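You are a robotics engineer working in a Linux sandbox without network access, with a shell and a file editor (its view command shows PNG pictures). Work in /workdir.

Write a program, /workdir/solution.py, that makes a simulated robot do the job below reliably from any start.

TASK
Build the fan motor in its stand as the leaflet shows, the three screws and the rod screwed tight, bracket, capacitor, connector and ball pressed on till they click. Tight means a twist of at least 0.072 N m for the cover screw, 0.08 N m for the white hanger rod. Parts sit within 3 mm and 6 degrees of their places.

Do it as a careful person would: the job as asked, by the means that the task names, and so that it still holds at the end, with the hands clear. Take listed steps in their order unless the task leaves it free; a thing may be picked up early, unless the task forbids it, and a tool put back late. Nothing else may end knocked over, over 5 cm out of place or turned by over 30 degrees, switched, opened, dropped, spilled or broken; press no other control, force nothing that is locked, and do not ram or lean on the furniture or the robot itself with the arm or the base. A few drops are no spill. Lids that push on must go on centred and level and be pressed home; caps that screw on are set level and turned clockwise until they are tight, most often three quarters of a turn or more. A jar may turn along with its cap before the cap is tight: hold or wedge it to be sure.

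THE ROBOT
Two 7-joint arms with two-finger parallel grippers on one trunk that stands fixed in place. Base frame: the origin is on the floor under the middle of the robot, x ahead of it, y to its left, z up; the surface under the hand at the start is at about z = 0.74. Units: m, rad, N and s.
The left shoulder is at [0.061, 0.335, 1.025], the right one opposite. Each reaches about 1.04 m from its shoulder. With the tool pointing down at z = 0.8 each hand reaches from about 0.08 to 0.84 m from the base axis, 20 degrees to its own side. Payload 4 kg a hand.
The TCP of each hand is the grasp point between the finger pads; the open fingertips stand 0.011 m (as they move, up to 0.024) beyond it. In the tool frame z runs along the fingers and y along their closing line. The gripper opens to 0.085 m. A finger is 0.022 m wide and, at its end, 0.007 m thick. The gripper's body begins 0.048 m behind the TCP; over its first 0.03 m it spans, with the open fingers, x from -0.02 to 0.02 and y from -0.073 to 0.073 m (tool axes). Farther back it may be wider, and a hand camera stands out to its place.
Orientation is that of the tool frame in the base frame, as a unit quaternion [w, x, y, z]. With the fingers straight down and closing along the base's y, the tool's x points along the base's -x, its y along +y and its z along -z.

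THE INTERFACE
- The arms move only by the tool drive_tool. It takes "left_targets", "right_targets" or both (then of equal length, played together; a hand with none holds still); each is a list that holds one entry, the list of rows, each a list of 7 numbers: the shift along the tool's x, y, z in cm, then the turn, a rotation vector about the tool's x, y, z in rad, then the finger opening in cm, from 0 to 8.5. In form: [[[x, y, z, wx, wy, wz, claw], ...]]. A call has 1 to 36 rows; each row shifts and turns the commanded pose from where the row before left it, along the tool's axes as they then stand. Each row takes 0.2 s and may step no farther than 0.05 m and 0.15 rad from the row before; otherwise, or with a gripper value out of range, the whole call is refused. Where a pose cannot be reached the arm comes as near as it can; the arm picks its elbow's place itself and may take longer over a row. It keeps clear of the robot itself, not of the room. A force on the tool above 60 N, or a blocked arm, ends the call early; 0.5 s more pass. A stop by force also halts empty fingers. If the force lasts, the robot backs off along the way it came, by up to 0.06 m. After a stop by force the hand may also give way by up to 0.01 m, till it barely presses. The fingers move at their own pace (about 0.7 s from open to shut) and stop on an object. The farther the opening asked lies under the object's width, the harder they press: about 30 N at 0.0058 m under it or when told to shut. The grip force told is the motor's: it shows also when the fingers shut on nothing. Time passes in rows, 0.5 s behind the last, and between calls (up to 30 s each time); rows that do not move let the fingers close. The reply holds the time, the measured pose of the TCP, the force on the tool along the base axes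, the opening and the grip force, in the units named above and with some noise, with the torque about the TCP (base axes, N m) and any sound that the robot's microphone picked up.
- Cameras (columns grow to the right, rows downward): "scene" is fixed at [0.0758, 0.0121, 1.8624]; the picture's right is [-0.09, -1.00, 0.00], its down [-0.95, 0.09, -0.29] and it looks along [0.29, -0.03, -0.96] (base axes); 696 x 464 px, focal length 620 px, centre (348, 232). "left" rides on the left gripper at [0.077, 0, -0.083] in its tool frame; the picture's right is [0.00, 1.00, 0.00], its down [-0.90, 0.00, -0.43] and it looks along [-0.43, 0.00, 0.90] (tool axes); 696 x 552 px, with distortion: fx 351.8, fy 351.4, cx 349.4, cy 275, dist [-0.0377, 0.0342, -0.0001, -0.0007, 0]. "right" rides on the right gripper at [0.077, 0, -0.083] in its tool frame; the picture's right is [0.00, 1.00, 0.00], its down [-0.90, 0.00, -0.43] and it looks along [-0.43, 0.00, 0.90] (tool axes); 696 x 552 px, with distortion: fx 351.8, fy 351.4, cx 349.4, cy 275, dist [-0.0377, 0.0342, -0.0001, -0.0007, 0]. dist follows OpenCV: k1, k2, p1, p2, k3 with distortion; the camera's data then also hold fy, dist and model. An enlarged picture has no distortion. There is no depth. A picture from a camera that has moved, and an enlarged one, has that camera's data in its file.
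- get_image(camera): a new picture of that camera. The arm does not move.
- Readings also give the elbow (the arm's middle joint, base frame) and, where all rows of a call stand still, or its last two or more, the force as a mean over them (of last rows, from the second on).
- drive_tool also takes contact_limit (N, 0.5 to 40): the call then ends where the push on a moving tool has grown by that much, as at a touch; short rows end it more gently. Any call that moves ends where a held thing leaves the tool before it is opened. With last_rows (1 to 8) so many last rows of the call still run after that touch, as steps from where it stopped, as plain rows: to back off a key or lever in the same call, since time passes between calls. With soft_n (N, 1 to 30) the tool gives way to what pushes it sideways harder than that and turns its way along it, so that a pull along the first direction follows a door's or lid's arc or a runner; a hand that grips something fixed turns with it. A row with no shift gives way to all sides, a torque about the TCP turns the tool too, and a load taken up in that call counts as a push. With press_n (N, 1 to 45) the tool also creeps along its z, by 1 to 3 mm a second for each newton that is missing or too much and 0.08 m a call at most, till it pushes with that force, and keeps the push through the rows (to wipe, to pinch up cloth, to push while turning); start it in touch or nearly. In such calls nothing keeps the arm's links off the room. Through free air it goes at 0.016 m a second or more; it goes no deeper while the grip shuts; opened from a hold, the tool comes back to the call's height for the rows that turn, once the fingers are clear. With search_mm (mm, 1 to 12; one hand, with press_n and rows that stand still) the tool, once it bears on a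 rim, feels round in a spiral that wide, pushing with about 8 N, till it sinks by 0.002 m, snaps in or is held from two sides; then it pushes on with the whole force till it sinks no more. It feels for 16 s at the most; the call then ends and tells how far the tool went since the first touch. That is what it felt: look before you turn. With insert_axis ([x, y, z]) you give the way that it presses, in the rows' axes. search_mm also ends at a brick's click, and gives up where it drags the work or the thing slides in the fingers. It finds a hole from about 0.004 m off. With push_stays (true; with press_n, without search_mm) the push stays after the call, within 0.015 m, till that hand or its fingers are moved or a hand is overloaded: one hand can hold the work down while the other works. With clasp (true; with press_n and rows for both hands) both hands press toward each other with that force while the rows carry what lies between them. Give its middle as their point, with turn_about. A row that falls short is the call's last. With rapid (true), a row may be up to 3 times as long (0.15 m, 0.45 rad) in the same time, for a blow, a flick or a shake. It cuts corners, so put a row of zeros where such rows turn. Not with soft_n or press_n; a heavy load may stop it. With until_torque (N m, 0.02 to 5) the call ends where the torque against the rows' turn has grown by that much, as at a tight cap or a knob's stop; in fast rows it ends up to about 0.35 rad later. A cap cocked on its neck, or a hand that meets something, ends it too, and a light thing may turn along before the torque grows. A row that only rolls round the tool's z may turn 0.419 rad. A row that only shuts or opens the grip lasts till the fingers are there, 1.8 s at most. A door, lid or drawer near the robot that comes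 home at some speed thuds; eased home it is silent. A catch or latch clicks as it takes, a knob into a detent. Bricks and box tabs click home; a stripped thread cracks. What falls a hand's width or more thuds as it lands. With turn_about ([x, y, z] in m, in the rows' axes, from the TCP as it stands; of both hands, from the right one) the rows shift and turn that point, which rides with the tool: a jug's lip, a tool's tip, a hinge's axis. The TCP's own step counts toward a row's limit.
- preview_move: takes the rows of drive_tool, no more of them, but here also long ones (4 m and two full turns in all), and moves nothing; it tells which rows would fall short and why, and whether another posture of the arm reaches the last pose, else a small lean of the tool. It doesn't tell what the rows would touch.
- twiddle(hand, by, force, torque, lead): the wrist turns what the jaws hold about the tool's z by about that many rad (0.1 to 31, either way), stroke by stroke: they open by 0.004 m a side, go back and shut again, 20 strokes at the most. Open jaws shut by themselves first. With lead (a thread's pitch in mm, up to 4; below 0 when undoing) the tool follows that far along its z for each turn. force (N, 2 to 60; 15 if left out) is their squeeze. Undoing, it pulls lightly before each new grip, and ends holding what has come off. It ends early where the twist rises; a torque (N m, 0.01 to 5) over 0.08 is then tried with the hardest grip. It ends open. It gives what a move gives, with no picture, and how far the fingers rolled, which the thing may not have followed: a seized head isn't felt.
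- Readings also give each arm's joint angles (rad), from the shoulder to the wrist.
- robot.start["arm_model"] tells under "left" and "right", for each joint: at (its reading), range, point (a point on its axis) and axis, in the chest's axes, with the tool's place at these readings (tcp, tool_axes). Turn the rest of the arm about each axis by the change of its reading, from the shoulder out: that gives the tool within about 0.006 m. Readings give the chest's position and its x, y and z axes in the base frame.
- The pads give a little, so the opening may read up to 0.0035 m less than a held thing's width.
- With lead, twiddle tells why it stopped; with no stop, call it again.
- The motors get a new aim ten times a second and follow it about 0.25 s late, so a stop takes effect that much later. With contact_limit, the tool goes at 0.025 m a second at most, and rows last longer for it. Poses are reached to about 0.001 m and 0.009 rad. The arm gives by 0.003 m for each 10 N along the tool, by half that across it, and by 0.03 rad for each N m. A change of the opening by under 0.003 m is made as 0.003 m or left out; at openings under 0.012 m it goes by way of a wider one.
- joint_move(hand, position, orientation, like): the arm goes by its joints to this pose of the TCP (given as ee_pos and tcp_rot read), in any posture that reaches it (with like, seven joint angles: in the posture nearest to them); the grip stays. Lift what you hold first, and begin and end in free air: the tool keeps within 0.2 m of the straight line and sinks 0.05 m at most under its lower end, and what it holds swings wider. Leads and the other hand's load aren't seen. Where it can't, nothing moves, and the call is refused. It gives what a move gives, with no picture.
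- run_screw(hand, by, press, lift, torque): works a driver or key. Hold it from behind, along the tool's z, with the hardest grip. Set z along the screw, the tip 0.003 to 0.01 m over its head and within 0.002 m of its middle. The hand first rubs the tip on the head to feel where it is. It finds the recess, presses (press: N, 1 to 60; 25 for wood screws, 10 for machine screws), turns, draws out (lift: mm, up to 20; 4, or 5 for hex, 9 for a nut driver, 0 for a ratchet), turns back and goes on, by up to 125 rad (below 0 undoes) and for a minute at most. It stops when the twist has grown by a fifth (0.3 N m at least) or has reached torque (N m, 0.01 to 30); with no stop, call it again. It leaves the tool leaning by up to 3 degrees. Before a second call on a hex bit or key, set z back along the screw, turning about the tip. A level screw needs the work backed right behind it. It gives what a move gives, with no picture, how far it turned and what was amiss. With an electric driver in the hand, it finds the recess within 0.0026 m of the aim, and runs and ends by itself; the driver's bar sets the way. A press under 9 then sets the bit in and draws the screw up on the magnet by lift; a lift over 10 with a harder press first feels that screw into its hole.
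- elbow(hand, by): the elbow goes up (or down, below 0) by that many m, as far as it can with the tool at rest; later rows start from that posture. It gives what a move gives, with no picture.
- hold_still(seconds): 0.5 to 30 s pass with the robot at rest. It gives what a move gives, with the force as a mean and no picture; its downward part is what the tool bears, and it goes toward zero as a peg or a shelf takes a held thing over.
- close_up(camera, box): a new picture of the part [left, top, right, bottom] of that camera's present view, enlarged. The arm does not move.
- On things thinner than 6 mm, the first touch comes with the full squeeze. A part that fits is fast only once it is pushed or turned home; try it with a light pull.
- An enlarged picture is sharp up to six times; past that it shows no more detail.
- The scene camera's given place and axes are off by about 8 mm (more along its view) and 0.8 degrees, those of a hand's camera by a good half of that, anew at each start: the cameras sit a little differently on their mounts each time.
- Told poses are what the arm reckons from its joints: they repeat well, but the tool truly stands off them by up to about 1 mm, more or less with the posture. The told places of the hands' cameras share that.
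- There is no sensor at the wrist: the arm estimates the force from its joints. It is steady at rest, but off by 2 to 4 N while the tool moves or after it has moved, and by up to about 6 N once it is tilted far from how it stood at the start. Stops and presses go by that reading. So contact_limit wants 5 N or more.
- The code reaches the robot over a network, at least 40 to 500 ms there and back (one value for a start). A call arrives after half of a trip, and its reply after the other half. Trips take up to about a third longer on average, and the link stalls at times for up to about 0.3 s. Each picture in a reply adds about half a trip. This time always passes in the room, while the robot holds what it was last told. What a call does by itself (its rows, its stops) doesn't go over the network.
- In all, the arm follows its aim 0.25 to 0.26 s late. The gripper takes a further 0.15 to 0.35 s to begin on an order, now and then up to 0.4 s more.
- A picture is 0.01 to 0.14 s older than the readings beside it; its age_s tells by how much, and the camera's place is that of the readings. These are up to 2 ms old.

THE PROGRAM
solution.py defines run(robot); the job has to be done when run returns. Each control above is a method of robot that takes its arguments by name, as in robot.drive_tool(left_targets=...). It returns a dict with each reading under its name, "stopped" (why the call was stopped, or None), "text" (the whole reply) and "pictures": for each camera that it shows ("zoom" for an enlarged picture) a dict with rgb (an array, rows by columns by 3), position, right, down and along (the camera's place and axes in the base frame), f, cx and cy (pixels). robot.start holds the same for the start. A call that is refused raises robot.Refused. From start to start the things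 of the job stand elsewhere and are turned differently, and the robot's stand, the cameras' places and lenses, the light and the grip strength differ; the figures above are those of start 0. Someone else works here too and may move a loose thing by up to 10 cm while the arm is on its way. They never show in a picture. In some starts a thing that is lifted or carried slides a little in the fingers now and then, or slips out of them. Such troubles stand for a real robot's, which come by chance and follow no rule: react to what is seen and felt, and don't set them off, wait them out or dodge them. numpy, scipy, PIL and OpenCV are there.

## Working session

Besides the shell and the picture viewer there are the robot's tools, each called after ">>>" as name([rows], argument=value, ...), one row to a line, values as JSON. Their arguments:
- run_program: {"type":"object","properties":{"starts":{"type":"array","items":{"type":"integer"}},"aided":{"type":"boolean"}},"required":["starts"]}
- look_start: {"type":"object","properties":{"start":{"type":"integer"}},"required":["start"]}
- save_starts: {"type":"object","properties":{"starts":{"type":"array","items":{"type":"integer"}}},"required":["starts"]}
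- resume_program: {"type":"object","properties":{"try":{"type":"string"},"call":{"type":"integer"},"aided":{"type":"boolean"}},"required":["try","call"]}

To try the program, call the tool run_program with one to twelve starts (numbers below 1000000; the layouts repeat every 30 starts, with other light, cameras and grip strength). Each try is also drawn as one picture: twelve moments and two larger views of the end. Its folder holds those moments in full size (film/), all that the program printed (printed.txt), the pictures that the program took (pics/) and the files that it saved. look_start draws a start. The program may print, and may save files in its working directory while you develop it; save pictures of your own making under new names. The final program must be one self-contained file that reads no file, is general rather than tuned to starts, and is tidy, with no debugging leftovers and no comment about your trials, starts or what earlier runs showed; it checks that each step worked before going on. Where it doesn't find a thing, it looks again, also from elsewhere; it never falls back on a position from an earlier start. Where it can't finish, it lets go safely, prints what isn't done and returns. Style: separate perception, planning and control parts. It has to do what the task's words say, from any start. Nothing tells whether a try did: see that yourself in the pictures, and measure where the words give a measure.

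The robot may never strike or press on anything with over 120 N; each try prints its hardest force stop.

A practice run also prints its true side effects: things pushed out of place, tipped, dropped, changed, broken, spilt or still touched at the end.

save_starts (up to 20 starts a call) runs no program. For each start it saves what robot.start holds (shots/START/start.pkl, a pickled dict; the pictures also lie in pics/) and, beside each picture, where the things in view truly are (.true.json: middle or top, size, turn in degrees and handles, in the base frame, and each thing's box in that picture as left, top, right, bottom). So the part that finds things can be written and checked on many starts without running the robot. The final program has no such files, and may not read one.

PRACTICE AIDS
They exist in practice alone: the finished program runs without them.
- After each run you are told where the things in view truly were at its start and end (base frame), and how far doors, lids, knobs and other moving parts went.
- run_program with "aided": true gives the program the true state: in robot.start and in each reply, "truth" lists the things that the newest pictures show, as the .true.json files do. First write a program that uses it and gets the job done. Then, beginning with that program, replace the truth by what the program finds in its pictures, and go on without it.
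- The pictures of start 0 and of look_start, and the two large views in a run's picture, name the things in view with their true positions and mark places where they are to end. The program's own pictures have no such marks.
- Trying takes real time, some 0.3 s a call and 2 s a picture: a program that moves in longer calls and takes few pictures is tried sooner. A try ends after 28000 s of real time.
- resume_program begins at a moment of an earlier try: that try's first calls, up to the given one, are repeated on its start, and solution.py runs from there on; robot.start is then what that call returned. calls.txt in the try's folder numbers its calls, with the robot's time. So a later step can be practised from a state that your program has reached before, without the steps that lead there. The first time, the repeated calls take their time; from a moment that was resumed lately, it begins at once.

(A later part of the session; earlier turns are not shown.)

```bash
cd /workdir && cat dev/harness.py dev/mk.sh dev/lg dev/jl.py dev/off.py dev/lib.py dev/sub.py; ls; ls runs 2>/dev/null | tail -30
```

```text
# ---------------- development harness (not part of the final program) ----------------
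import pickle, time, traceback, os, glob
np.set_printoptions(precision=1, suppress=True, linewidth=200)
DEV = dict(skip=[], until=None)
#OPTIONS
class Spy:
    def __init__(s, robot): s.r = robot; s.start = robot.start; s.Refused = robot.Refused; s.truth = None; s.calls = 0; s.clock = robot.start.get('clock', 0); s.hist = []
    def __getattr__(s, n):
        def f(**k):
            s.calls += 1
            r = getattr(s.r, n)(**k)
            if r.get('truth'): s.truth = r['truth']['things'] if isinstance(r['truth'], dict) else r['truth']
            s.clock = r.get('clock', s.clock)
            if n != 'close_up': pickle.dump((s.calls, n, k, {x: y for x, y in r.items() if x.startswith(('left', 'right'))}), JOINTS); JOINTS.flush()
            extra = [l for l in r['text'].split('\n') if l.startswith('heard')]
            if r.get('stopped') and 'as much as was asked' not in r['stopped']: extra.append(r['stopped'][:170])
            if n == 'twiddle': extra += [l for l in r['text'].split('\n') if l.startswith(('fingers rolled', 'strokes', 'stopped'))]
            if n == 'elbow': extra.append('elbow')
            if extra: log('!!', n, extra)
            return r
        return f
SPY = None; LOG = open('log.txt', 'w'); PICS = []
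def log(*a):
    LOG.write('%4d %5.0f ' % (SPY.calls, SPY.clock) + ' '.join(('%.2f' % x if isinstance(x, (float, np.floating)) else str(x)) for x in a) + '\n'); LOG.flush()
class V(np.ndarray):
    def __str__(s): return '(' + ' '.join('%.1f' % x for x in np.ravel(s)) + ')'
    __format__ = lambda s, f: str(s)
def mm(p): return np.round(np.asarray(p) * 1e3, 1).view(V)
def deg(p): return 'tilt %.1f yaw %.1f' % (p.tilt / DEG, p.yaw / DEG)
REC = open('rec.pkl', 'wb'); JOINTS = open('joints.pkl', 'wb')
def overlay(tag, view, *things):
    pickle.dump(dict(tag=tag, at=SPY.calls, call=view.call, camera=(view.camera.p, view.camera.R), white=view.white, things=[(s.name, p.p, p.R) for s, p in things], blinds=[(t.shape.name, t.pose.p, t.pose.R, getattr(t.shape, 'opening', 0)) for t in view.blinds], truth=SPY.truth), REC); REC.flush()
    im = np.ascontiguousarray(view.rgb[:, :, ::-1]).astype(np.uint8)
    for (shape, pose), col in zip(things, [(0, 0, 255), (0, 255, 0), (255, 0, 0)] * 9):
        for u in view.project(view.outline(shape, pose)[0]): cv2.circle(im, (int(np.clip(u[0], -999, 2999) * 16), int(np.clip(u[1], -999, 2999) * 16)), 14, col, -1, cv2.LINE_AA, 4)
    cv2.putText(im, '%d %s' % (SPY.calls, tag), (4, 24), 0, 0.8, (0, 255, 255), 2)
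    os.makedirs('ov', exist_ok=True); PICS.append(0); cv2.imwrite('ov/%04d_%03d_%s.jpg' % (SPY.calls, len(PICS), tag.replace(' ', '_')), im)
def truth_of(thing):
    key = thing.shape.name.split()[-1]
    c = [o for o in SPY.truth or [] if key in o['name']]
    if not c: return ''
    o = min(c, key=lambda o: np.linalg.norm(np.array(o['centre']) - thing.middle))
    return 'truth d%s t%s y%s' % (mm(thing.middle - o['centre']), o['tilt'], o['yaw'])
def after(owner, name, hook):
    d = owner if isinstance(owner, dict) else None
    old = d[name] if d else getattr(owner, name)
    def new(*a, **k):
        r = old(*a, **k)
        try: hook(r, *a, **k)
        except Exception: log('hook', name, traceback.format_exc()[-300:])
        return r
    d.__setitem__(name, new) if d else setattr(owner, name, new)
G = globals(); LAST = {}
after(G, 'gripper_shape', lambda r, o: setattr(r, 'opening', o))
after(Job, 'look_twice', lambda r, *a: LAST.update(views=r))
def _cal(r, job, hand): log('calibrated', hand.name, mm(hand.camera_error.p), mm(turn_vector(hand.camera_error.R)), 'motor', mm(job.scene.motor.p), deg(job.scene.motor), 'bias', mm(hand.bias), 'miss', LAST['miss'] * 1e3, 'n', LAST['n'], 'white', hand.white * 100)
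after(G, 'calibrate', lambda r, v, *a: LAST.update(miss=r[2], n=len(v)))
after(Job, 'calibrate', _cal)
def _rec(r, views, shapes, *a):
    log('recognised', len(r), 'of', len(shapes), ' '.join('%s %.2f %d,%d;' % (t.shape.name, t.quality, *(t.middle[:2] * 1e3)) for t in r))
    if len(r) < len(shapes) or len(shapes) < 3:
        for v in views[:8]: v.explain([]); overlay('survey', v, *[(t.shape, t.pose) for t in r])
after(G, 'recognise', _rec)
def _ex(r, job, hand, thing):
    log('examined', hand.name, thing.shape.name, 'q', r[0].quality, mm(r[0].middle), deg(r[0].pose), 'moved', mm(r[0].middle - thing.middle), truth_of(r[0]))
    for v in LAST['views']: overlay('examine', v, (thing.shape, r[0].pose))
after(Job, 'examine', _ex)
def _cg(r, job, hands, thing, *a):
    g = r[0]; c = thing.footing.inv() @ g.tool
    log('grasp', r[1], g.hand.name, 'in footing', mm(c.p), 'lean %.0f' % (angle_between(c.axis, -Z) / DEG), 'tilt %.0f' % (angle_between(g.tool.axis, -Z) / DEG), 'roll %.0f' % (g.hand.arm.roll(g.tool) / DEG), 'open', mm(g.opening))
after(Job, 'choose_grasp', _cg)
def _fit(r, shape, pose, views, reach=0, leeway=None, axes=None):
    if sys._getframe(2).f_code.co_name == 'pick':
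        log('hover', mm(r.p - pose.p), 'edge', views[0].edge_score(shape, r)[0]); overlay('hover', views[0], (shape, r))
    if sys._getframe(2).f_code.co_name == 'fitted' and sys._getframe(3).f_code.co_name == 'inspect': LAST['seen'] = r
import sys
after(G, 'fit', _fit)
after(Job, 'pick', lambda r, job, g, t: log('picked', 'opening', mm(g.hand.opening), 'in hand', mm(g.hand.load.pose.p), 'grip', float(g.hand.reading('gripper_force'))))
after(Job, 'sink', lambda r, job, h, d: log('  sank', h.name, 'left', mm(r), 'at', mm(h.pose.p), 'F', h.reading('force')))
after(Hand, 'picture', lambda r, *a: setattr(r, 'call', SPY.calls))
def _mv(r, h, *a, **k):
    if DEV.get('moves'): log('    moved', h.name, mm(h.aim.p), 'res', mm(h.pose.p - h.aim.p), mm(turn_vector(h.pose.R @ h.aim.R.T)))
after(Hand, 'move', _mv); after(Hand, 'feel', _mv); after(Hand, 'swing_to', _mv)
def _hp(r, thing, tool, views):
    LAST['hviews'] = views; LAST['hedges'] = [round(float(v.edge_score(thing.shape, r)[0]), 2) for v in views]
after(G, 'held_pose', _hp)
_regard = Job.regard
def regard(job, hand):
    old = hand.load.pose; before = hand.carried; r = _regard(job, hand); new = hand.load.pose; s = LAST['spot']; V = LAST['hviews']
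    log('  regard', hand.load.shape.name, 'shift', mm(new @ hand.load.shape.middle - old @ hand.load.shape.middle), 'turn %.1f' % (turn_vector(new.R @ old.R.T)[1] / DEG), 'edges', LAST['hedges'],
        'spot', mm((s.middle - before.middle) @ hand.pose.R), (turn_vector(s.pose.R @ before.pose.R.T) @ hand.pose.R / DEG).view(globals()['V']), 'q', float(s.quality),
        'eye %s' % ('%.0f' % (wrap(bearing_of(V[1].camera.p - before.middle) - lean_and_bearing(hand.pose)[1]) / DEG) if len(V) > 1 else None), truth_of(hand.carried))
    for v in V: overlay('regard', v, (hand.load.shape, hand.carried.pose)); 
    pickle.dump(dict(tag='held', at=SPY.calls, tool=(hand.pose.p, hand.pose.R), before=(before.shape.name, before.pose.p, before.pose.R)), REC)
    return r
Job.regard = regard
_rem = Job.remeasure
def remeasure(job, name, views, *a):
    old = job.scene.built[name]; _rem(job, name, views, *a); new = job.scene.built[name]
    if sys._getframe(1).f_code.co_name != 'inspect': log('  remeasured', name, mm(new.pose.p - old.pose.p), deg(new.pose), 'edges', [round(float(v.edge_score(new.shape, new.pose)[0]), 2) for v in views])
    for v in views: overlay('mate ' + name, v, (new.shape, new.pose))
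Job.remeasure = remeasure
def _spot(r, shape, guess, views, *a):
    LAST['spot'] = r
    if sys._getframe(2).f_code.co_name == 'held_pose': return
    log('  spotted', mm(r.pose.p - guess.p), turn_vector(r.pose.R @ guess.R.T) / DEG, [round(float(v.edge_score(shape, r.pose)[0]), 2) for v in views], truth_of(r))
    for v in views: overlay('spot', v, (shape, r.pose))
after(G, 'spot', _spot)
after(Job, 'lower', lambda r, *a: log('  over seat', mm(r)))
after(Job, 'lay_down', lambda r, job, *a: log('laid down', mm(job.scene.loose[-1].middle), deg(job.scene.loose[-1].pose)))
after(Hand, 'follow', lambda r, h, g, *a: r or log('  MISSED aim', h.name, mm(g.p), mm(h.pose.p - g.p), h.reading('joint angles')))
after(Hand, 'push', lambda r, h, f, s=0, a=0: log('  pushed', f, mm(s), mm(a), mm(h.pose.p), 'F', h.reading('force'), h.link.snapped))
after(Job, 'gauge', lambda r, job, step, *a: log('  gauged', mm(r)))
def peek(h):
    if not DEV.get('peek'): return ''
    h.picture(h.pose @ (Z * 0.024), 0.03); c = [o for o in SPY.truth or [] if o['name'] in ('cover screw', 'white hanger rod')]
    return [(o['centre'], o['yaw']) for o in c if length(np.array(o['centre'][:2]) - h.pose.p[:2]) < 0.015]
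after(Hand, 'twiddle', lambda r, h, *a: log('  twiddled', r, a, mm(h.pose.p), 'bearing %.0f' % (lean_and_bearing(h.pose)[1] / DEG), mm(h.opening), peek(h)))
after(Job, 'nip_screw', lambda r, job, h, *a: log('  nipped', r, peek(h)))
def _lk(r, s, a, b): log('  likeness', float(r)); overlay('head', a, (SCREW, s)); overlay('head', b)
after(G, 'likeness', _lk)
after(Job, 'wind_screw', lambda r, job, h, t, f, l, turns: log('  wound', turns, 'first %.0f last %.0f' % (f / DEG, l / DEG), peek(h)))
after(Job, 'pass_over', lambda r, *a: log('passed; in hand', mm(r.load.pose.p), 'opening', mm(r.opening)))
def _ins(r, job, step):
    t = job.scene.built[step.name]; V = LAST['views']; s = fit(step.shape, t.pose, V, 2 * MM); e = lambda p: [round(float(v.edge_score(step.shape, p)[0]), 2) for v in V]
    log('inspect', step.name, 'miss', mm(t.pose.p - seat_of(step, job.scene).p), e(t.pose), 'free', mm(s.p - t.pose.p), 'tilt %.1f' % (s.tilt / DEG), e(s), truth_of(t))
after(Job, 'inspect', _ins)
_print = print
def print(*a): log('PRINT', *a); _print(*a)
SHAPES = {s.name: s for s in list(G.values()) if isinstance(s, Shape)}
def freeze(job):
    th = lambda t: (t.shape.name, t.pose.p, t.pose.R, t.quality)
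    sc = job.scene
    return dict(motor=(sc.motor.p, sc.motor.R), loose=[th(t) for t in sc.loose], fixtures=[th(t) for t in sc.fixtures], built={k: th(t) for k, t in sc.built.items()},
                hands=[(h.bias, h.camera_error.p, h.camera_error.R, h.white, h.aim.p, h.aim.R, h.claw) for h in job.hands], calls=SPY.calls, start={k: (v if k != 'pictures' else {n: dict(p, rgb=p['rgb'][:, :, :1] * 0) for n, p in v.items()}) for k, v in SPY.start.items()}, readings={k: v for k, v in job.link.readings.items() if k != 'pictures'})
def thaw(job, d):
    th = lambda x: Thing(SHAPES[x[0]], Pose(x[1], x[2]), x[3]); sc = job.scene
    job.note_motor(Pose(*d['motor'])); sc.loose = [th(x) for x in d['loose']]; sc.fixtures = [th(x) for x in d['fixtures']]; sc.built = {k: th(x) for k, x in d['built'].items()}
    job.link.readings = d['readings']
    for h, x in zip(job.hands, d['hands']): h.bias = x[0]; h.camera_error = Pose(x[1], x[2]); h.white = x[3]; h.aim = Pose(x[4], x[5]); h.claw = x[6]
_work, _set_up, _run = Job.work, Job.set_up, run
STATE = None
def work(job, step):
    if STATE and step.name in STATE['built']: return
    if DEV['until'] == step.name: raise KeyboardInterrupt
    if job.setbacks: return _work(job, step)
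    pickle.dump(freeze(job), open('state_%04d.pkl' % SPY.calls, 'wb'))
    log('=====', step.name, 'cpu %.0f' % time.process_time(), time.strftime('%H:%M'))
    return _work(job, step)
def set_up(job):
    if STATE: thaw(job, STATE)
    else: _set_up(job)
Job.work, Job.set_up = work, set_up
def run(robot):
    global SPY, STATE
    SPY = Spy(robot)
    if robot.start.get('clock', 0) > 1:
        best = None
        for f in glob.glob('/workdir/runs/*_start%s/state_*.pkl' % os.getcwd().split('start')[-1].split('_')[0]):
            d = pickle.load(open(f, 'rb')); e = abs(d['readings']['clock'] - robot.start['clock']) + 1e3 * np.abs(np.array(d['readings']['left_ee_pos']) - robot.start['left_ee_pos']).max()
            if best is None or e < best[0]: best = (e, f, d)
        STATE = best[2]; SPY.start = STATE['start']; SPY.calls = STATE['calls']; log('resumed', best[:2])
    try: _run(SPY)
    except KeyboardInterrupt: pass
    except Exception: log(traceback.format_exc()); _print(traceback.format_exc()[-600:])
    log('end cpu %.0f' % time.process_time())
#!/bin/bash
# usage: mk.sh ['python options']
cd /workdir; cat src/*.py > /tmp/sol.py; python3 - "$1" <<'P'
import sys
open('/workdir/solution.py','w').write(open('/tmp/sol.py').read()+open('/workdir/dev/harness.py').read().replace('#OPTIONS',sys.argv[1]))
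P
python3 -m pyflakes solution.py 2>/dev/null | head; python3 -c "import ast;ast.parse(open('/workdir/solution.py').read())"
#!/bin/bash
# lg run from to [exclude regex]
awk -v a=${2:-0} -v b=${3:-99999} '$1>=a && $1<=b' /workdir/runs/$1/log.txt | grep -v "${4:-zzzz}" | sed 's/  */ /g; s/tilt 0.0 //; s/-0\.0/0/g; s/ F \[.*//' | cut -c1-${W:-190}
import pickle,sys,numpy as np
np.set_printoptions(precision=2,suppress=True,linewidth=200)
def joints(run):
    f=open(f'/workdir/runs/{run}/joints.pkl','rb'); out=[]
    while True:
        try: out.append(pickle.load(f))
        except EOFError: return out
if __name__=='__main__':
    run,h,a,b=sys.argv[1],sys.argv[2],int(sys.argv[3]),int(sys.argv[4])
    for c,n,k,r in joints(run):
        if a<=c<=b and (h+'_targets' in k or k.get('hand')==h):
            print(c,n[:5],len(k[h+'_targets'][0]) if h+'_targets' in k else '',(np.array(r[h+'_ee_pos'])*1e3).round().astype(int),np.array(r[h+'_joint angles']),'el',(np.array(r[h+'_elbow'])*1e3).round().astype(int),'F',np.round(r[h+'_force']).astype(int),'o%.1f'%(r[h+'_opening']*1e3))
# offline job from a saved state
exec(open('/workdir/dev/lib.py').read())
for f in sorted(glob.glob('/workdir/src/[f-z]_*.py')): exec(compile(open(f).read(),f,'exec'))
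def load(path):
    d=pickle.load(open(path,'rb'))
    class R: start=d['start']; Refused=Exception
    job=Job(R()); th=lambda x: Thing(SHAPES[x[0]],Pose(x[1],x[2]),x[3]); sc=job.scene
    job.note_motor(Pose(*d['motor'])); sc.loose=[th(x) for x in d['loose']]; sc.fixtures=[th(x) for x in d['fixtures']]; sc.built={k:th(x) for k,x in d['built'].items()}
    job.link.readings=d['readings']
    for h,x in zip(job.hands,d['hands']): h.bias=x[0]; h.camera_error=Pose(x[1],x[2]); h.white=x[3]; h.aim=Pose(x[4],x[5]); h.claw=x[6]
    return job
import glob,pickle,sys,time
for f in sorted(glob.glob('/workdir/src/[a-e]_*.py')): exec(compile(open(f).read(),f,'exec'))
sys.path.insert(0,'/workdir/dev')
from show import montage
np.set_printoptions(precision=2,suppress=True,linewidth=170)
def draw(v,shape,pose,im=None,col=(0,0,255),crop=None,txt=''):
    im=np.ascontiguousarray(v.rgb[:,:,::-1]).astype(np.uint8) if im is None else im
    P,_=v.outline(shape,pose)
    for u in v.project(P): cv2.circle(im,(int(u[0]*16),int(u[1]*16)),16,col,-1,cv2.LINE_AA,4)
    if crop:
        c=v.project(pose@shape.middle); h=max(40,shape.size*crop/v.pixel_size(pose.p))
        s=200/h; im=cv2.warpAffine(im,np.array([[s,0,200-s*c[0]],[0,s,200-s*c[1]]]),(400,400))
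    cv2.putText(im,txt,(4,20),0,0.6,(0,255,255),2)
    return im
def datasets():
    return {int(g.split('start')[1].split('/')[0]):pickle.load(open(g,'rb')) for g in sorted(glob.glob('/workdir/runs/02[01]_*/data.pkl'))}
CAL=pickle.load(open('/workdir/dev/cal.pkl','rb')) if glob.glob('/workdir/dev/cal.pkl') else {}
NAMES={'ball bearing':BEARING,'rotor ring':RING,'wound stator':STATOR,'brass spacer':SPACER,'upper motor cover':UPPER_COVER,'black collar':COLLAR,'white bell cover':BELL,'cover screw':SCREW,'clip bracket':BRACKET,'black box capacitor':CAPACITOR,'blue connector':CONNECTOR,'white hanger rod':ROD,'black hanger ball':BALL,'yellow screwdriver':DRIVER}
def cams(s,d):
    out={}
    for h in ('left','right'):
        e=Pose(*CAL[s,h]); v=View(d['cal'+h+'0'],e)
        w=np.median(sample(v.rgb,v.project(d['org']+[.0178,.007,.781]+band(0,65.5))[None])[0],0); out[h]=(e,w/w[1])
    return out
def bbox_mid(t):
    P=t.pose@t.shape.skin; return t.middle
import json
from PIL import Image
SHAPES={s.name:s for s in list(globals().values()) if isinstance(s,Shape)}
def records(run,tag=''):
    f=open(f'/workdir/runs/{run}/rec.pkl','rb'); out=[]
    while True:
        try: r=pickle.load(f)
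        except EOFError: break
        r['run']=run
        if r['tag'].startswith(tag): out.append(r)
    return out
@functools.lru_cache(None)
def picfiles(run):
    calls=[int(l.split()[0]) for l in open(f'/workdir/runs/{run}/calls.txt') if 'close_up' in l]
    fs=sorted(glob.glob(f'/workdir/runs/{run}/pics/*_zoom.json'),key=lambda f:int(f.split('/')[-1].split('_')[0]))
    return dict(zip(calls[::-1],[f[:-5] for f in fs[::-1]]))
def picfile(run,call): return picfiles(run)[call]
def view_of(r,off=None):
    base=picfile(r['run'],r['call'])
    p=json.load(open(base+'.json')); p['rgb']=np.array(Image.open(base+'.png').convert('RGB'))
    bl=[Thing(gripper_shape(o) if n=='gripper' else SHAPES[n],Pose(q,R)) for n,q,R,o in r['blinds']]
    v=View(p,Pose(),r['white'],[b for b in bl if b.shape.name=='gripper']); v.camera=Pose(*r['camera']); v.explain([b for b in bl if b.shape.name!='gripper'])
    return v,[Thing(SHAPES[n],Pose(q,R)) for n,q,R in r['things']]
def sub(f,a,b):
    f='/workdir/'+(f if '/' in f else {'a':'src/a_math.py','b':'src/b_solids.py','c':'src/c_parts.py','d':'src/d_perception.py','e':'src/e_planning.py','f':'src/f_control.py','g':'src/g_job.py','h':'dev/harness.py'}[f])
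    s=open(f).read(); assert s.count(a)==1,(f,a,s.count(a)); open(f,'w').write(s.replace(a,b))
def between(f,a,b,new):
    """replace from the start of a up to (not including) b"""
    f='/workdir/'+(f if '/' in f else {'a':'src/a_math.py','b':'src/b_solids.py','c':'src/c_parts.py','d':'src/d_perception.py','e':'src/e_planning.py','f':'src/f_control.py','g':'src/g_job.py','h':'dev/harness.py'}[f])
    s=open(f).read(); assert s.count(a)==1,(f,a,s.count(a)); i=s.index(a); j=s.index(b,i+1) if b else len(s); open(f,'w').write(s[:i]+new+s[j:])
dev
mont.py
pics
runs
shots
solution.py
src
start0
tab.py
tab.txt
tab2.py
026_start5
026_start6
027_start0
028_start0
029_start1
029_start10
029_start11
029_start15
029_start17
029_start19
029_start2
029_start22
029_start3
029_start4
029_start5
029_start7
030_start0
030_start17
030_start2
030_start7
031_start1
031_start10
031_start14
031_start17
031_start19
031_start2
031_start22
031_start4
031_start7
031_start8
```

```bash
cd /workdir && grep -n "gauged" runs/031_start*/log.txt | awk '{print $1,$2,$3,$4,$5}' | sed 's/runs\/031_//; s/log.txt//' | tr '\n' ';' | cut -c1-3000; echo; for r in 031_start7 031_start2; do grep -B12 "gauged (-6.0)" runs/$r/log.txt | head -30 | cut -c1-200; done
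```

```text
start1/:92: 320 624 gauged 4.10;start1/:114: 377 806 gauged -0.40;start1/:143: 506 1026 gauged 3.70;start1/:163: 556 1192 gauged -0.70;start1/:186: 633 1332 gauged 4.10;start1/:207: 686 1510 gauged -0.50;start1/:280: 898 1919 gauged 8.20;start1/:287: 931 2087 gauged -0.60;start10/:89: 308 657 gauged 4.00;start10/:109: 362 838 gauged -0.60;start14/:89: 318 558 gauged 3.50;start14/:109: 370 710 gauged -0.80;start14/:138: 461 863 gauged 3.70;start14/:158: 511 1016 gauged -0.80;start14/:180: 584 1132 gauged 3.90;start14/:202: 640 1301 gauged -1.10;start14/:329: 981 1876 gauged -6.00;start17/:89: 319 699 gauged 4.20;start17/:110: 375 896 gauged -0.60;start17/:127: 430 1014 gauged 3.90;start17/:148: 481 1192 gauged -0.70;start17/:201: 633 1523 gauged 3.90;start17/:228: 704 1731 gauged -0.50;start2/:152: 445 958 gauged 3.90;start2/:172: 499 1141 gauged -0.60;start2/:189: 557 1264 gauged 4.00;start2/:209: 607 1436 gauged -0.40;start2/:245: 715 1663 gauged 4.10;start2/:272: 792 1893 gauged -0.60;start2/:354:1032 2399 gauged 8.20 ;start2/:361:1065 2573 gauged -0.30 ;start2/:388:1153 2764 gauged -6.00 ;start22/:92: 318 628 gauged 3.80;start22/:113: 372 808 gauged -0.90;start22/:127: 426 920 gauged 3.90;start22/:147: 476 1086 gauged -0.80;start22/:169: 549 1223 gauged 3.80;start22/:192: 606 1412 gauged -0.70;start4/:85: 299 578 gauged 3.80;start4/:105: 352 752 gauged -0.70;start4/:119: 395 836 gauged 3.70;start4/:139: 445 996 gauged -0.70;start7/:95: 325 581 gauged 3.80;start7/:115: 379 736 gauged -0.80;start7/:131: 436 838 gauged 3.70;start7/:151: 486 990 gauged -0.60;start7/:172: 552 1103 gauged 3.60;start7/:201: 631 1307 gauged -0.60;start7/:280: 857 1689 gauged 8.20;start7/:287: 885 1834 gauged -6.00;start7/:308: 924 1907 gauged -0.70;start7/:313: 947 1970 gauged -6.00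;start7/:348:1093 2213 gauged -0.90 ;start7/:355:1119 2291 gauged -6.00 ;start7/:405:1406 2765 gauged -0.90 ;start7/:410:1430 2829 gauged -6.00 ;start8/:84: 297 540 gauged 3.90;start8/:104: 350 706 gauged -0.60;start8/:122: 409 808 gauged 3.80;start8/:143: 464 976 gauged -0.70;start8/:162: 524 1083 gauged 3.70;start8/:183: 576 1245 gauged -0.70;start8/:255: 768 1563 gauged 8.20;start8/:262: 797 1709 gauged -0.90;
```

```bash
cd /workdir && W=220 dev/lg 031_start7 845 950 "zzz"; python3 dev/jl.py 031_start7 right 850 950;  python3 dev/jl.py 031_start7 left 850 950
```

```text
 846 1672 regard rod shift (0 -0.2 0) turn 0.0 edges [0.48, 0.43] spot (-0.1 -0.4 -0.5) (-0.3 0.2 0.0) q 0.49 eye 155 truth d(0.9 -0.1 0.5) t0 y-149.0
 846 1672 remeasured stator (-0.2 -0.3 0) yaw 0.7 edges [0.11]
 849 1678 sank right left 16.40 at (469.5 155.9 952.1)
 849 1678 over seat 8.40
 856 1688 sank right left 14.20 at (469.5 156.3 997.7)
 857 1689 gauged 8.20
 866 1712 sank left left 0.00 at (470.4 156.6 956.5)
 873 1789 !! twiddle ['fingers rolled: 6.004', 'strokes: 3']
 873 1789 twiddled False (6.0, 0.15, 0.0015) (468.7 157.0 948.4) bearing 173 32.80 
 874 1814 !! twiddle ['the twist at the wrist rose to the torque asked for', 'fingers rolled: 1.571', 'strokes: 3', 'stopped: the twist at the wrist rose to the torque asked for']
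 874 1814 twiddled True (6.0, 0.15, 0.0015) (468.7 157.3 947.9) bearing -49 32.80 
 884 1833 sank right left 0.00 at (470.3 155.7 988.7)
 885 1834 gauged -6.00
 885 1834 PRINT rod: the rod is not on its seat
 890 1843 spotted (1.9 -0.6 11.0) [ 0. -0.2 0. ] [0.54, 0.53] truth d(0.7 -0.3 1.7) t0 y-147.0
 890 1843 spotted (1.4 7.4 -16.1) [0.1 1.6 0.8] [0.32, 0.15] truth d(36.4 81.2 -154.1) t0 y-147.0
 890 1843 spotted (-0.1 -0.1 1.8) [-0.1 -1.2 -0.1] [0.4, 0.01] truth d(32.6 62.7 -110.0) t0 y-147.0
 890 1843 spotted (10.6 -6.7 11.1) [-0.2 -0.6 -0. ] [0.32, 0.3] truth d(0.7 -0.2 -28.2) t0 y-147.0
 890 1843 spotted (0.6 -2.2 -8.1) [2.3 0.1 1.6] [0.23, 0.21] truth d(-19.1 -32.8 -150.1) t0 y-147.0
 890 1843 spotted (0.1 6.6 -14.9) [0.1 2. 0.9] [0.32, 0.06] truth d(35.1 76.8 -143.4) t0 y-147.0
 890 1843 spotted (-0.6 -8.5 1.4) [ 0.1 2.4 -0.1] [0.13, 0.33] truth d(-10.0 0.2 -131.7) t0 y-147.0
 890 1843 spotted (-6.6 -8.0 2.2) [-0.1 0.6 0. ] [0.27, 0.22] truth d(14.7 -29.2 -62.2) t0 y-147.0
 898 1861 spotted (-0.8 -1.2 -1.2) [-0.1 0.3 -0. ] [0.55, 0.7] truth d(0.2 -1.4 0.5) t0 y-147.0
 898 1861 examined left rod q 0.62 (468.2 155.6 905.5) tilt 0.1 yaw 0 moved (-0.5 -1.1 -1.2) truth d(0.2 -1.4 0.5) t0 y-147.0
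 898 1861 grasp work left in footing (0.0 0.0 95.9) lean 0 tilt 0 roll -7 open 35.80
 902 1865 hover (0.1 0.6 0.0) edge 0.66
 903 1870 sank left left 0.00 at (467.6 155.8 942.7)
 905 1873 picked opening 21.50 in hand (0.6 0 96.3) grip 39.70
 913 1890 regard rod shift (0.3 0.8 0) turn 0 edges [0.44, 0.39] spot (2.1 1.5 1.0) (0.2 -0.5 0.0) q 0.50 eye -160 truth d(1.6 0.3 -0.3) t0 y-67.0
 913 1890 remeasured stator (0.1 -0.1 0.0) yaw 0.7 edges [0.0]
 916 1896 sank left left 7.80 at (468.5 155.8 943.8)
 916 1896 over seat -0.20
 923 1907 sank left left 5.30 at (469.9 155.6 988.8)
 924 1907 gauged -0.70
 935 1936 sank left left 0.00 at (469.0 155.9 955.8)
 936 1949 !! twiddle ['the twist at the wrist rose to the torque asked for', 'fingers rolled: 0.209', 'strokes: 2', 'stopped: the twist at the wrist rose to the torque asked for']
 936 1949 twiddled True (6.0, 0.15, 0.0015) (469.5 156.6 957.4) bearing 90 32.80 
 946 1969 sank right left 0.00 at (468.9 156.6 988.6)
 947 1970 gauged -6.00
 947 1970 PRINT rod: the rod is not on its seat
850 drive 2 [469 156 952] [ 0.97  0.88  0.3   0.81 -0.23  1.48 -1.53] el [ 247  -65 1292] F [0 0 0] o29.5
851 drive 6 [ 470  156 1010] [ 0.95  0.87  0.3   0.64 -0.23  1.66 -1.55] el [ 251  -69 1294] F [ 0  0 -1] o29.5
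852 drive 2 [ 469  155 1009] [ 0.96  0.87  0.3   0.64 -0.23  1.65 -1.55] el [ 251  -70 1295] F [ 0  0 -1] o0.0
853 drive 1 [ 470  156 1012] [ 0.95  0.87  0.3   0.62 -0.23  1.66 -1.56] el [ 252  -69 1294] F [0 0 0] o0.0
854 drive 1 [ 469  156 1012] [ 0.96  0.87  0.31  0.63 -0.24  1.66 -1.64] el [ 250  -69 1295] F [0 0 0] o0.0
855 drive 10 [468 157 997] [ 0.96  0.87  0.31  0.68 -0.24  1.62 -1.63] el [ 249  -67 1294] F [-1  0  0] o0.0
856 drive 6 [469 157 997] [ 0.97  0.86  0.31  0.69 -0.24  1.6  -1.63] el [ 247  -69 1297] F [0 0 0] o0.0
857 drive 1 [ 468  157 1011] [ 0.96  0.88  0.31  0.62 -0.24  1.67 -1.64] el [ 251  -68 1293] F [ 1  1 -2] o0.0
858 drive 2 [ 469  156 1012] [ 0.96  0.88  0.31  0.62 -0.24  1.67 -1.64] el [ 251  -68 1293] F [ 0  1 -1] o55.5
859 drive 15 [ 470   72 1012] [ 0.28  0.53 -0.04  1.82 -1.35  0.99 -0.94] el [ 265 -276 1388] F [0 1 1] o55.5
860 drive 6 [470  72 872] [ 0.27  0.82 -0.07  1.9  -1.58  0.93 -0.49] el [ 357 -255 1313] F [1 1 1] o55.5
861 drive 15 [469 116 846] [ 0.34  0.89 -0.1   1.85 -1.67  0.87 -0.46] el [ 370 -227 1289] F [0 1 1] o55.5
862 drive 2 [469 115 846] [ 0.34  0.89 -0.1   1.85 -1.67  0.87 -0.46] el [ 371 -227 1289] F [-1  1  1] o40.0
879 drive 2 [469 116 846] [ 0.34  0.89 -0.1   1.85 -1.67  0.87 -0.45] el [ 370 -227 1290] F [0 1 1] o56.0
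880 drive 2 [470  72 872] [ 0.26  0.81 -0.08  1.91 -1.58  0.92 -0.49] el [ 357 -256 1314] F [-1  1  1] o56.0
881 drive 2 [470  72 872] [ 0.26  0.82 -0.08  1.9  -1.58  0.92 -0.49] el [ 357 -256 1313] F [-1  0  1] o0.0
882 drive 6 [ 469   72 1012] [ 0.28  0.53 -0.05  1.83 -1.34  0.98 -0.94] el [ 264 -278 1389] F [0 1 2] o0.0
883 drive 15 [ 468  156 1012] [ 0.95  0.87  0.26  0.63 -0.2   1.66 -1.65] el [ 252  -72 1296] F [0 0 0] o0.0
884 drive 10 [469 156 988] [ 0.95  0.86  0.26  0.72 -0.2   1.57 -1.64] el [ 250  -71 1297] F [ 0 -1  6] o0.0
885 drive 1 [ 469  157 1013] [ 0.95  0.87  0.26  0.63 -0.2   1.66 -1.66] el [ 253  -72 1295] F [0 0 0] o0.0
886 drive 6 [ 471  155 1012] [ 0.92  0.87  0.19  0.61 -0.14  1.66 -1.24] el [ 260  -76 1294] F [ 0  0 -1] o60.7
887 drive 3 [470 156 977] [ 0.93  0.87  0.18  0.74 -0.14  1.54 -1.24] el [ 257  -75 1296] F [ 1  0 -1] o60.5
889 drive 23 [466 159 977] [ 0.78  0.89 -0.31  0.72  0.23  1.55  1.2 ] el [ 297 -106 1290] F [1 1 0] o60.5
891 drive 5 [ 454  145 1059] [ 0.79  0.84 -0.31  0.56  0.23  1.76  1.22] el [ 283 -112 1308] F [0 0 0] o60.5
892 drive 19 [ 330 -353 1059] [ 0.17 -0.09  0.24  1.9   0.02  1.33 -0.03] el [  25 -342 1444] F [ 1  2 -1] o60.5
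908 drive 19 [ 421   26 1059] [ 0.56  0.22 -0.08  1.67 -0.29  0.89 -2.41] el [ 139 -286 1436] F [0 0 0] o60.5
909 drive 3 [ 421   26 1051] [ 0.56  0.22 -0.08  1.7  -0.3   0.86 -2.4 ] el [ 141 -285 1435] F [0 1 1] o60.5
911 drive 1 [ 420   26 1060] [ 0.56  0.21 -0.08  1.67 -0.29  0.89 -2.41] el [ 138 -287 1436] F [0 2 0] o60.5
912 drive 19 [ 330 -353 1059] [ 0.13 -0.09  0.2   1.9   0.02  1.33 -0.02] el [  23 -340 1444] F [ 0  0 -1] o60.5
927 drive 2 [ 330 -353 1059] [ 0.13 -0.09  0.2   1.9   0.02  1.33 -0.02] el [  24 -340 1444] F [ 0  0 -1] o56.5
928 drive 20 [ 468   73 1060] [ 0.3   0.45 -0.02  1.76 -1.26  1.03 -1.09] el [ 236 -281 1404] F [0 2 0] o56.5
929 drive 7 [469  73 872] [ 0.27  0.82 -0.06  1.9  -1.58  0.94 -0.49] el [ 358 -253 1312] F [0 2 2] o56.5
930 drive 15 [469 116 847] [ 0.34  0.89 -0.09  1.84 -1.67  0.88 -0.46] el [ 370 -226 1289] F [0 0 2] o56.8
931 drive 2 [468 117 846] [ 0.34  0.89 -0.1   1.85 -1.68  0.88 -0.45] el [ 370 -225 1289] F [1 0 2] o0.0
941 drive 2 [468 116 847] [ 0.34  0.89 -0.1   1.85 -1.68  0.87 -0.45] el [ 370 -226 1290] F [0 1 1] o56.0
942 drive 2 [469  73 872] [ 0.27  0.82 -0.07  1.91 -1.59  0.93 -0.48] el [ 357 -255 1313] F [0 2 0] o56.0
943 drive 2 [469  72 871] [ 0.26  0.82 -0.07  1.91 -1.59  0.93 -0.48] el [ 358 -255 1313] F [0 2 0] o0.0
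944 drive 6 [ 469   73 1013] [ 0.28  0.53 -0.05  1.83 -1.35  0.98 -0.93] el [ 264 -277 1389] F [ 1  0 -1] o0.0
945 drive 15 [ 468  156 1012] [ 0.95  0.86  0.27  0.64 -0.2   1.65 -1.66] el [ 251  -72 1297] F [ 0  1 -1] o0.0
946 drive 10 [468 157 988] [ 0.96  0.86  0.26  0.72 -0.2   1.57 -1.64] el [ 249  -72 1298] F [0 0 6] o0.0
947 drive 1 [ 468  156 1012] [ 0.95  0.86  0.26  0.64 -0.2   1.65 -1.65] el [ 252  -73 1297] F [ 0  0 -2] o0.0
948 drive 6 [ 470  156 1012] [ 0.92  0.87  0.19  0.62 -0.14  1.66 -1.24] el [ 260  -76 1295] F [ 0  0 -1] o60.5
949 drive 3 [470 156 977] [ 0.93  0.87  0.18  0.73 -0.14  1.55 -1.23] el [ 258  -75 1295] F [ 1  0 -1] o60.5
863 drive 2 [ 329  666 1059] [-0.29  0.37  0.88  1.48 -0.29  1.43  0.29] el [ 207  382 1416] F [-1 -1  1] o31.5
864 drive 16 [ 471  156 1061] [ 0.93  0.39  0.8   1.43 -0.28  1.44 -2.23] el [ 163  204 1413] F [ 0  0 -1] o31.5
865 drive 2 [ 470  157 1006] [ 0.92  0.42  0.78  1.56 -0.3   1.29 -2.2 ] el [ 172  194 1407] F [0 0 3] o31.5
866 drive 15 [470 157 956] [ 0.9   0.47  0.75  1.66 -0.35  1.15 -2.17] el [ 186  181 1398] F [-1  1  2] o31.5
867 drive 26 [470 156 955] [ 1.22  0.88  1.58  1.68 -0.88  1.51 -1.66] el [ 184   27 1289] F [0 0 0] o31.5
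868 drive 26 [470 156 954] [ 1.22  0.9   1.61  1.68 -0.9   1.52 -1.64] el [ 185   21 1282] F [-1 -2  2] o31.5
869 drive 26 [470 156 953] [ 1.22  0.88  1.57  1.68 -0.88  1.5  -1.66] el [ 185   27 1289] F [-1  0  2] o31.5
870 drive 26 [470 156 952] [ 1.22  0.92  1.63  1.69 -0.92  1.54 -1.63] el [ 187   16 1274] F [1 1 1] o31.5
871 drive 26 [470 156 951] [ 1.22  0.9   1.6   1.69 -0.91  1.52 -1.63] el [ 186   20 1281] F [0 0 0] o31.5
872 drive 20 [470 156 950] [ 0.56  0.41  0.24  1.67 -0.11  1.07  0.1 ] el [ 206  244 1410] F [ 1 -1  0] o31.5
873 twidd  [469 157 948] [-0.25  0.64 -1.05  1.64  0.58  1.22  2.33] el [ 299  399 1365] F [0 1 1] o32.8
874 twidd  [469 157 948] [ 0.12  0.44 -0.39  1.66  0.18  1.07  0.29] el [ 238  315 1406] F [-1  0  0] o32.8
875 drive 2 [469 157 948] [ 0.12  0.44 -0.39  1.66  0.18  1.07  0.29] el [ 238  315 1406] F [-1  0  0] o32.8
876 drive 2 [ 469  157 1008] [ 0.11  0.38 -0.41  1.54  0.15  1.24  0.33] el [ 214  319 1416] F [0 1 0] o32.8
877 drive 2 [ 469  157 1060] [ 0.11  0.35 -0.41  1.42  0.13  1.4   0.34] el [ 202  321 1421] F [0 0 0] o32.8
878 drive 16 [ 330  667 1059] [-0.7   0.3   0.28  1.47 -0.08  1.39  0.08] el [ 152  415 1427] F [ 0 -1  0] o32.8
893 drive 1 [ 329  666 1068] [-0.7   0.29  0.28  1.45 -0.08  1.41  0.08] el [ 150  413 1427] F [ 0  1 -1] o59.5
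894 drive 17 [ 446  166 1067] [ 0.12  0.29 -0.38  1.47  0.11  1.4  -0.1 ] el [ 177  322 1429] F [-1  1  1] o59.5
896 drive 2 [ 520  136 1067] [ 0.19  0.49 -0.36  1.18  0.16  1.5  -0.12] el [ 253  298 1397] F [1 1 1] o59.5
897 drive 3 [ 520  136 1035] [ 0.19  0.5  -0.35  1.27  0.17  1.41 -0.13] el [ 257  299 1396] F [0 0 1] o59.5
899 drive 2 [ 519  136 1035] [ 0.19  0.5  -0.35  1.27  0.17  1.41 -0.13] el [ 256  299 1396] F [0 0 0] o35.5
900 drive 2 [ 468  156 1035] [ 0.12  0.37 -0.4   1.47  0.14  1.33 -0.01] el [ 208  317 1419] F [-1 -1  1] o35.5
901 drive 3 [468 155 999] [ 0.13  0.39 -0.39  1.55  0.15  1.23 -0.02] el [ 219  315 1414] F [-1  1  1] o35.5
903 drive 17 [468 156 943] [ 0.14  0.45 -0.37  1.66  0.18  1.06 -0.04] el [ 240  310 1404] F [0 0 0] o35.5
904 drive 2 [468 156 943] [ 0.14  0.45 -0.37  1.66  0.18  1.06 -0.05] el [ 240  310 1404] F [1 0 0] o21.5
905 drive 6 [468 156 999] [ 0.13  0.39 -0.38  1.55  0.15  1.23 -0.02] el [ 219  315 1414] F [  0   0 -17] o21.5
906 drive 13 [ 469  155 1000] [ 0.35  0.37 -0.08  1.55  0.03  1.23 -1.32] el [ 204  283 1417] F [  1  -1 -17] o21.5
907 drive 3 [469 156 975] [ 0.35  0.39 -0.07  1.61  0.03  1.15 -1.31] el [ 212  281 1414] F [  0   0 -18] o21.5
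914 drive 1 [468 156 969] [ 0.35  0.39 -0.07  1.62  0.03  1.13 -1.32] el [ 213  280 1413] F [ -1   0 -17] o21.5
915 drive 11 [469 156 944] [ 0.33  0.43 -0.11  1.67  0.05  1.06 -1.33] el [ 226  280 1408] F [ -1   1 -15] o21.5
916 drive 2 [468 156 944] [ 0.33  0.43 -0.1   1.66  0.05  1.06 -1.33] el [ 225  279 1408] F [ -2   1 -16] o21.5
917 drive 2 [468 156 943] [ 0.33  0.42 -0.1   1.67  0.05  1.04 -1.33] el [ 225  280 1409] F [0 0 0] o29.5
918 drive 6 [ 468  156 1000] [ 0.33  0.36 -0.1   1.57  0.04  1.21 -1.32] el [ 203  287 1418] F [0 1 0] o29.5
919 drive 2 [ 468  156 1000] [ 0.33  0.36 -0.1   1.57  0.04  1.21 -1.32] el [ 203  287 1418] F [0 1 0] o0.0
920 drive 1 [ 468  156 1012] [ 0.33  0.35 -0.1   1.54  0.04  1.25 -1.32] el [ 199  288 1420] F [ 1  0 -1] o0.0
921 drive 1 [ 469  156 1012] [ 0.33  0.36 -0.1   1.54  0.04  1.25 -1.32] el [ 200  288 1419] F [ 1  0 -1] o0.0
922 drive 10 [470 156 989] [ 0.33  0.38 -0.1   1.58  0.04  1.18 -1.32] el [ 208  285 1416] F [0 1 2] o0.0
923 drive 2 [470 156 989] [ 0.33  0.37 -0.1   1.59  0.04  1.18 -1.32] el [ 206  286 1417] F [-1  1  1] o0.0
924 drive 1 [ 469  156 1012] [ 0.34  0.36 -0.1   1.53  0.04  1.25 -1.33] el [ 200  287 1419] F [-1  0  2] o0.0
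925 drive 2 [ 469  156 1060] [ 0.34  0.33 -0.09  1.42  0.04  1.4  -1.32] el [ 189  290 1423] F [ 1  0 -1] o0.0
926 drive 16 [ 330  666 1058] [-0.62  0.3   0.39  1.47 -0.12  1.4   0.12] el [ 161  410 1425] F [0 1 1] o0.0
932 drive 2 [ 330  666 1059] [-0.62  0.3   0.39  1.47 -0.12  1.4   0.12] el [ 161  409 1426] F [-2  1  0] o32.0
933 drive 16 [ 469  156 1060] [ 0.44  0.33  0.06  1.42 -0.02  1.4  -2.48] el [ 184  278 1424] F [0 2 0] o32.0
934 drive 2 [ 469  156 1006] [ 0.44  0.35  0.06  1.55 -0.02  1.23 -2.47] el [ 195  273 1419] F [-1  1  2] o32.0
935 drive 15 [469 156 956] [ 0.44  0.4   0.06  1.65 -0.03  1.09 -2.47] el [ 212  264 1412] F [1 1 3] o32.0
936 twidd  [470 157 957] [ 0.36  0.41 -0.04  1.64  0.02  1.1  -1.99] el [ 217  276 1411] F [ 0 -2  2] o32.8
937 drive 2 [470 157 957] [ 0.36  0.41 -0.04  1.64  0.02  1.1  -1.99] el [ 217  276 1411] F [ 0 -1  2] o32.8
938 drive 2 [ 469  157 1018] [ 0.37  0.35 -0.04  1.52  0.01  1.27 -1.99] el [ 197  283 1420] F [2 1 0] o32.8
939 drive 2 [ 469  156 1060] [ 0.37  0.33 -0.04  1.42  0.01  1.4  -1.98] el [ 188  286 1423] F [0 1 0] o32.8
940 drive 16 [ 331  666 1060] [-0.63  0.3   0.37  1.47 -0.11  1.4   0.11] el [ 160  410 1426] F [ 0 -1  1] o32.8
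```

```bash
cd /workdir && W=220 dev/lg 031_start2 1110 1160 "zzz"; python3 dev/jl.py 031_start2 left 1120 1160;  python3 dev/jl.py 031_start2 right 1120 1160
```

```text
1113 2677 examined right ball q 0.58 (640.0 -288.5 759.1) yaw 0.0 moved (0.7 -0.4 0.0) truth d(0.0 -0.5 0.1) t0 y11.0
1113 2677 grasp work right in footing (-3.0 0 29.0) lean 10 tilt 10 roll -5 open 60.80
1117 2683 hover (0.3 -0.9 0.0) edge 0.84
1118 2687 sank right left 0.00 at (636.5 -289.0 777.4)
1120 2691 picked opening 45.90 in hand (-1.7 0 29.6) grip 38.00
1131 2720 regard ball shift (2.4 0.4 2.3) turn 0 edges [0.21, 0.61] spot (0.1 -1.2 -0.1) (-0.9 -0.1 -0.2) q 0.44 eye 155 truth d(2.3 0.7 -1.5) t0 y32.0
1131 2720 remeasured rod (-0.2 0.0 0.0) yaw 0.9 edges [0.23]
1135 2728 sank right left 12.50 at (559.9 104.9 983.0)
1135 2728 over seat 4.50
1136 2731 !! drive_tool ['heard: snap']
1137 2732 pushed 20 0.00 0.00 (561.3 104.9 974.6)
1139 2736 MISSED aim right (561.3 104.9 1004.6) (-0.6 -0.3 -6.5) [ 0.7 0.8 0. 0.8 0.1 1.4 -0.4]
1152 2762 sank left left 0.00 at (567.2 105.7 992.6)
1153 2764 gauged -6.00
1153 2764 PRINT ball: the ball is not on its seat
1158 2777 spotted (10.9 1.0 -4.2) [1.2 1.3 0. ] [0.07, 0.27] truth d(-46.9 66.9 4.9) t0 y-89.0
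1158 2777 spotted (0.4 -3.1 1.1) [-3.7 1. 0. ] [0.23, 0.06] truth d(4.6 61.0 10.2) t0 y-21.0
1158 2777 spotted (-4.1 0.2 8.9) [ 0.4 -1.9 -0. ] [0.15, 0.13] truth d(57.4 -71.6 18.0) t0 y-89.0
1158 2777 spotted (1.9 0.6 -4.7) [-2.6 -1.5 -0. ] [0.17, 0.15] truth d(56.9 -70.7 -20.6) t0 y-21.0
1158 2777 spotted (0.5 1.5 -2.1) [-1.4 -1.3 -0. ] [0.13, 0.1] truth d(38.0 -69.3 37.0) t0 y-21.0
1158 2777 spotted (-0.2 -0.6 10.4) [1.4 1.1 0. ] [0.16, 0.11] truth d(-64.6 66.1 10.5) t0 y-89.0
1158 2777 spotted (-9.9 -4.0 -7.1) [-1.4 -0.5 -0. ] [0.15, 0.1] truth d(57.3 -50.7 22.0) t0 y-89.0
1158 2777 spotted (-3.7 0.3 10.5) [-0.6 0. -0. ] [0.12, 0.1] truth d(61.2 -70.6 10.6) t0 y-89.0
1124 drive 1 [ 330  616 1100] [-0.5   0.2   0.41  1.48 -0.08  1.49  0.09] el [ 132  376 1437] F [ 2  1 -1] o60.5
1125 drive 24 [ 401  259 1101] [ 0.09 -0.14 -0.13  1.85  0.04  1.11  1.81] el [   2  341 1441] F [0 1 1] o60.8
1126 drive 12 [ 430  116 1101] [ 0.36  0.02 -0.36  1.76  0.33  1.01  2.37] el [  69  333 1446] F [1 2 1] o60.5
1128 drive 24 [ 358  473 1100] [-0.3  -0.04  0.21  1.74 -0.07  1.34  0.86] el [  42  330 1445] F [0 0 1] o60.5
1129 drive 10 [ 330  616 1100] [-0.47  0.2   0.44  1.48 -0.09  1.49  0.1 ] el [ 133  374 1437] F [ 1  1 -1] o60.5
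1130 drive 2 [ 330  616 1060] [-0.48  0.21  0.43  1.59 -0.09  1.36  0.11] el [ 138  377 1436] F [0 1 1] o60.5
1149 drive 2 [ 330  616 1060] [-0.48  0.21  0.43  1.59 -0.09  1.36  0.11] el [ 138  377 1436] F [0 1 0] o20.4
1150 drive 17 [ 567  106 1062] [ 0.45  0.6   0.07  0.96 -0.04  1.57 -1.27] el [ 279  232 1371] F [0 0 0] o20.4
1151 drive 2 [ 567  106 1020] [ 0.45  0.61  0.07  1.09 -0.04  1.44 -1.28] el [ 281  230 1369] F [0 1 0] o20.7
1152 drive 10 [567 106 993] [ 0.45  0.62  0.07  1.15 -0.04  1.36 -1.28] el [ 284  229 1366] F [0 0 6] o20.7
1153 drive 1 [ 567  106 1018] [ 0.45  0.61  0.07  1.09 -0.04  1.44 -1.28] el [ 280  230 1369] F [ 0  0 -1] o20.4
1154 drive 21 [ 566   95 1018] [ 0.19  0.67 -0.5   1.06  0.3   1.47  1.09] el [ 316  286 1356] F [1 1 0] o60.5
1155 drive 3 [ 566   95 1006] [ 0.19  0.68 -0.5   1.09  0.3   1.44  1.08] el [ 318  286 1354] F [0 1 0] o60.5
1157 drive 23 [ 574  115 1007] [ 0.45  0.62  0.1   1.11 -0.07  1.41 -1.23] el [ 285  229 1366] F [1 1 1] o60.8
1159 drive 2 [ 575  115 1061] [ 0.44  0.61  0.11  0.96 -0.07  1.57 -1.23] el [ 281  231 1369] F [ 0 -1  0] o60.5
1160 drive 16 [ 330  616 1059] [-0.46  0.21  0.45  1.59 -0.1   1.36  0.11] el [ 139  376 1436] F [2 1 0] o60.8
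1120 drive 5 [ 637 -287  807] [ 0.13  0.77  0.09  1.55 -0.09  0.65 -0.01] el [ 352 -296 1326] F [-1  0 -1] o45.9
1121 drive 8 [ 637 -288 1029] [ 0.14  0.53  0.12  1.21 -0.05  1.23 -0.04] el [ 273 -304 1387] F [-1  1 -3] o45.9
1122 drive 13 [ 562  106 1028] [ 0.75  0.8   0.01  0.72  0.05  1.46 -0.38] el [ 285 -129 1318] F [ 0 -1  0] o45.9
1123 drive 3 [ 562  106 1008] [ 0.74  0.8   0.01  0.79  0.06  1.39 -0.38] el [ 285 -130 1319] F [1 1 0] o45.9
1132 drive 1 [ 560  105 1003] [ 0.75  0.79  0.01  0.82  0.06  1.37 -0.38] el [ 283 -131 1321] F [-1  1  0] o45.9
1133 drive 11 [560 105 993] [ 0.75  0.79  0.01  0.87  0.06  1.32 -0.39] el [ 282 -132 1323] F [ 0  0 -1] o45.9
1134 drive 8 [560 106 983] [ 0.75  0.79  0.01  0.88  0.06  1.3  -0.39] el [ 282 -129 1320] F [-1 -1 -1] o45.9
1135 drive 6 [560 106 983] [ 0.75  0.79  0.01  0.89  0.06  1.3  -0.39] el [ 282 -129 1321] F [1 0 2] o45.9
1136 drive 8 [562 107 974] [ 0.75  0.79  0.01  0.93  0.07  1.25 -0.4 ] el [ 281 -130 1322] F [-2  0 17] o45.6
1137 drive 2 [561 106 974] [ 0.75  0.79  0.01  0.92  0.06  1.26 -0.39] el [ 282 -131 1321] F [0 2 7] o45.6
1138 drive 2 [561 106 974] [ 0.75  0.79  0.01  0.92  0.06  1.26 -0.39] el [ 282 -131 1321] F [0 1 0] o55.7
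1139 drive 2 [561 105 998] [ 0.75  0.79  0.01  0.84  0.06  1.35 -0.39] el [ 283 -130 1320] F [ 1 -1 -2] o55.7
1140 drive 1 [ 561  106 1004] [ 0.75  0.78  0.01  0.84  0.06  1.34 -0.39] el [ 280 -133 1325] F [ 0  0 -2] o55.7
1141 drive 2 [ 561  106 1064] [ 0.75  0.79  0.01  0.64  0.06  1.54 -0.37] el [ 282 -131 1322] F [-1 -3 -1] o60.5
1142 drive 7 [ 549   92 1065] [ 0.69  0.77 -0.07  0.66  0.06  1.57 -0.02] el [ 289 -148 1327] F [-1  0 -1] o60.5
1144 drive 11 [ 612  112 1064] [ 0.69  0.84  0.09  0.56 -0.09  1.47 -0.98] el [ 304 -134 1306] F [-3 -2  0] o60.5
1145 drive 3 [ 613  113 1040] [ 0.7   0.83  0.09  0.65 -0.08  1.39 -0.98] el [ 302 -135 1309] F [-2  1 -2] o60.5
1147 drive 1 [ 614  112 1059] [ 0.69  0.84  0.09  0.57 -0.09  1.46 -0.98] el [ 304 -134 1306] F [-1 -2  0] o60.5
1148 drive 17 [ 330 -404 1059] [ 0.09 -0.07  0.34  1.89  0.02  1.32 -0.02] el [  32 -338 1445] F [0 1 0] o60.5
```

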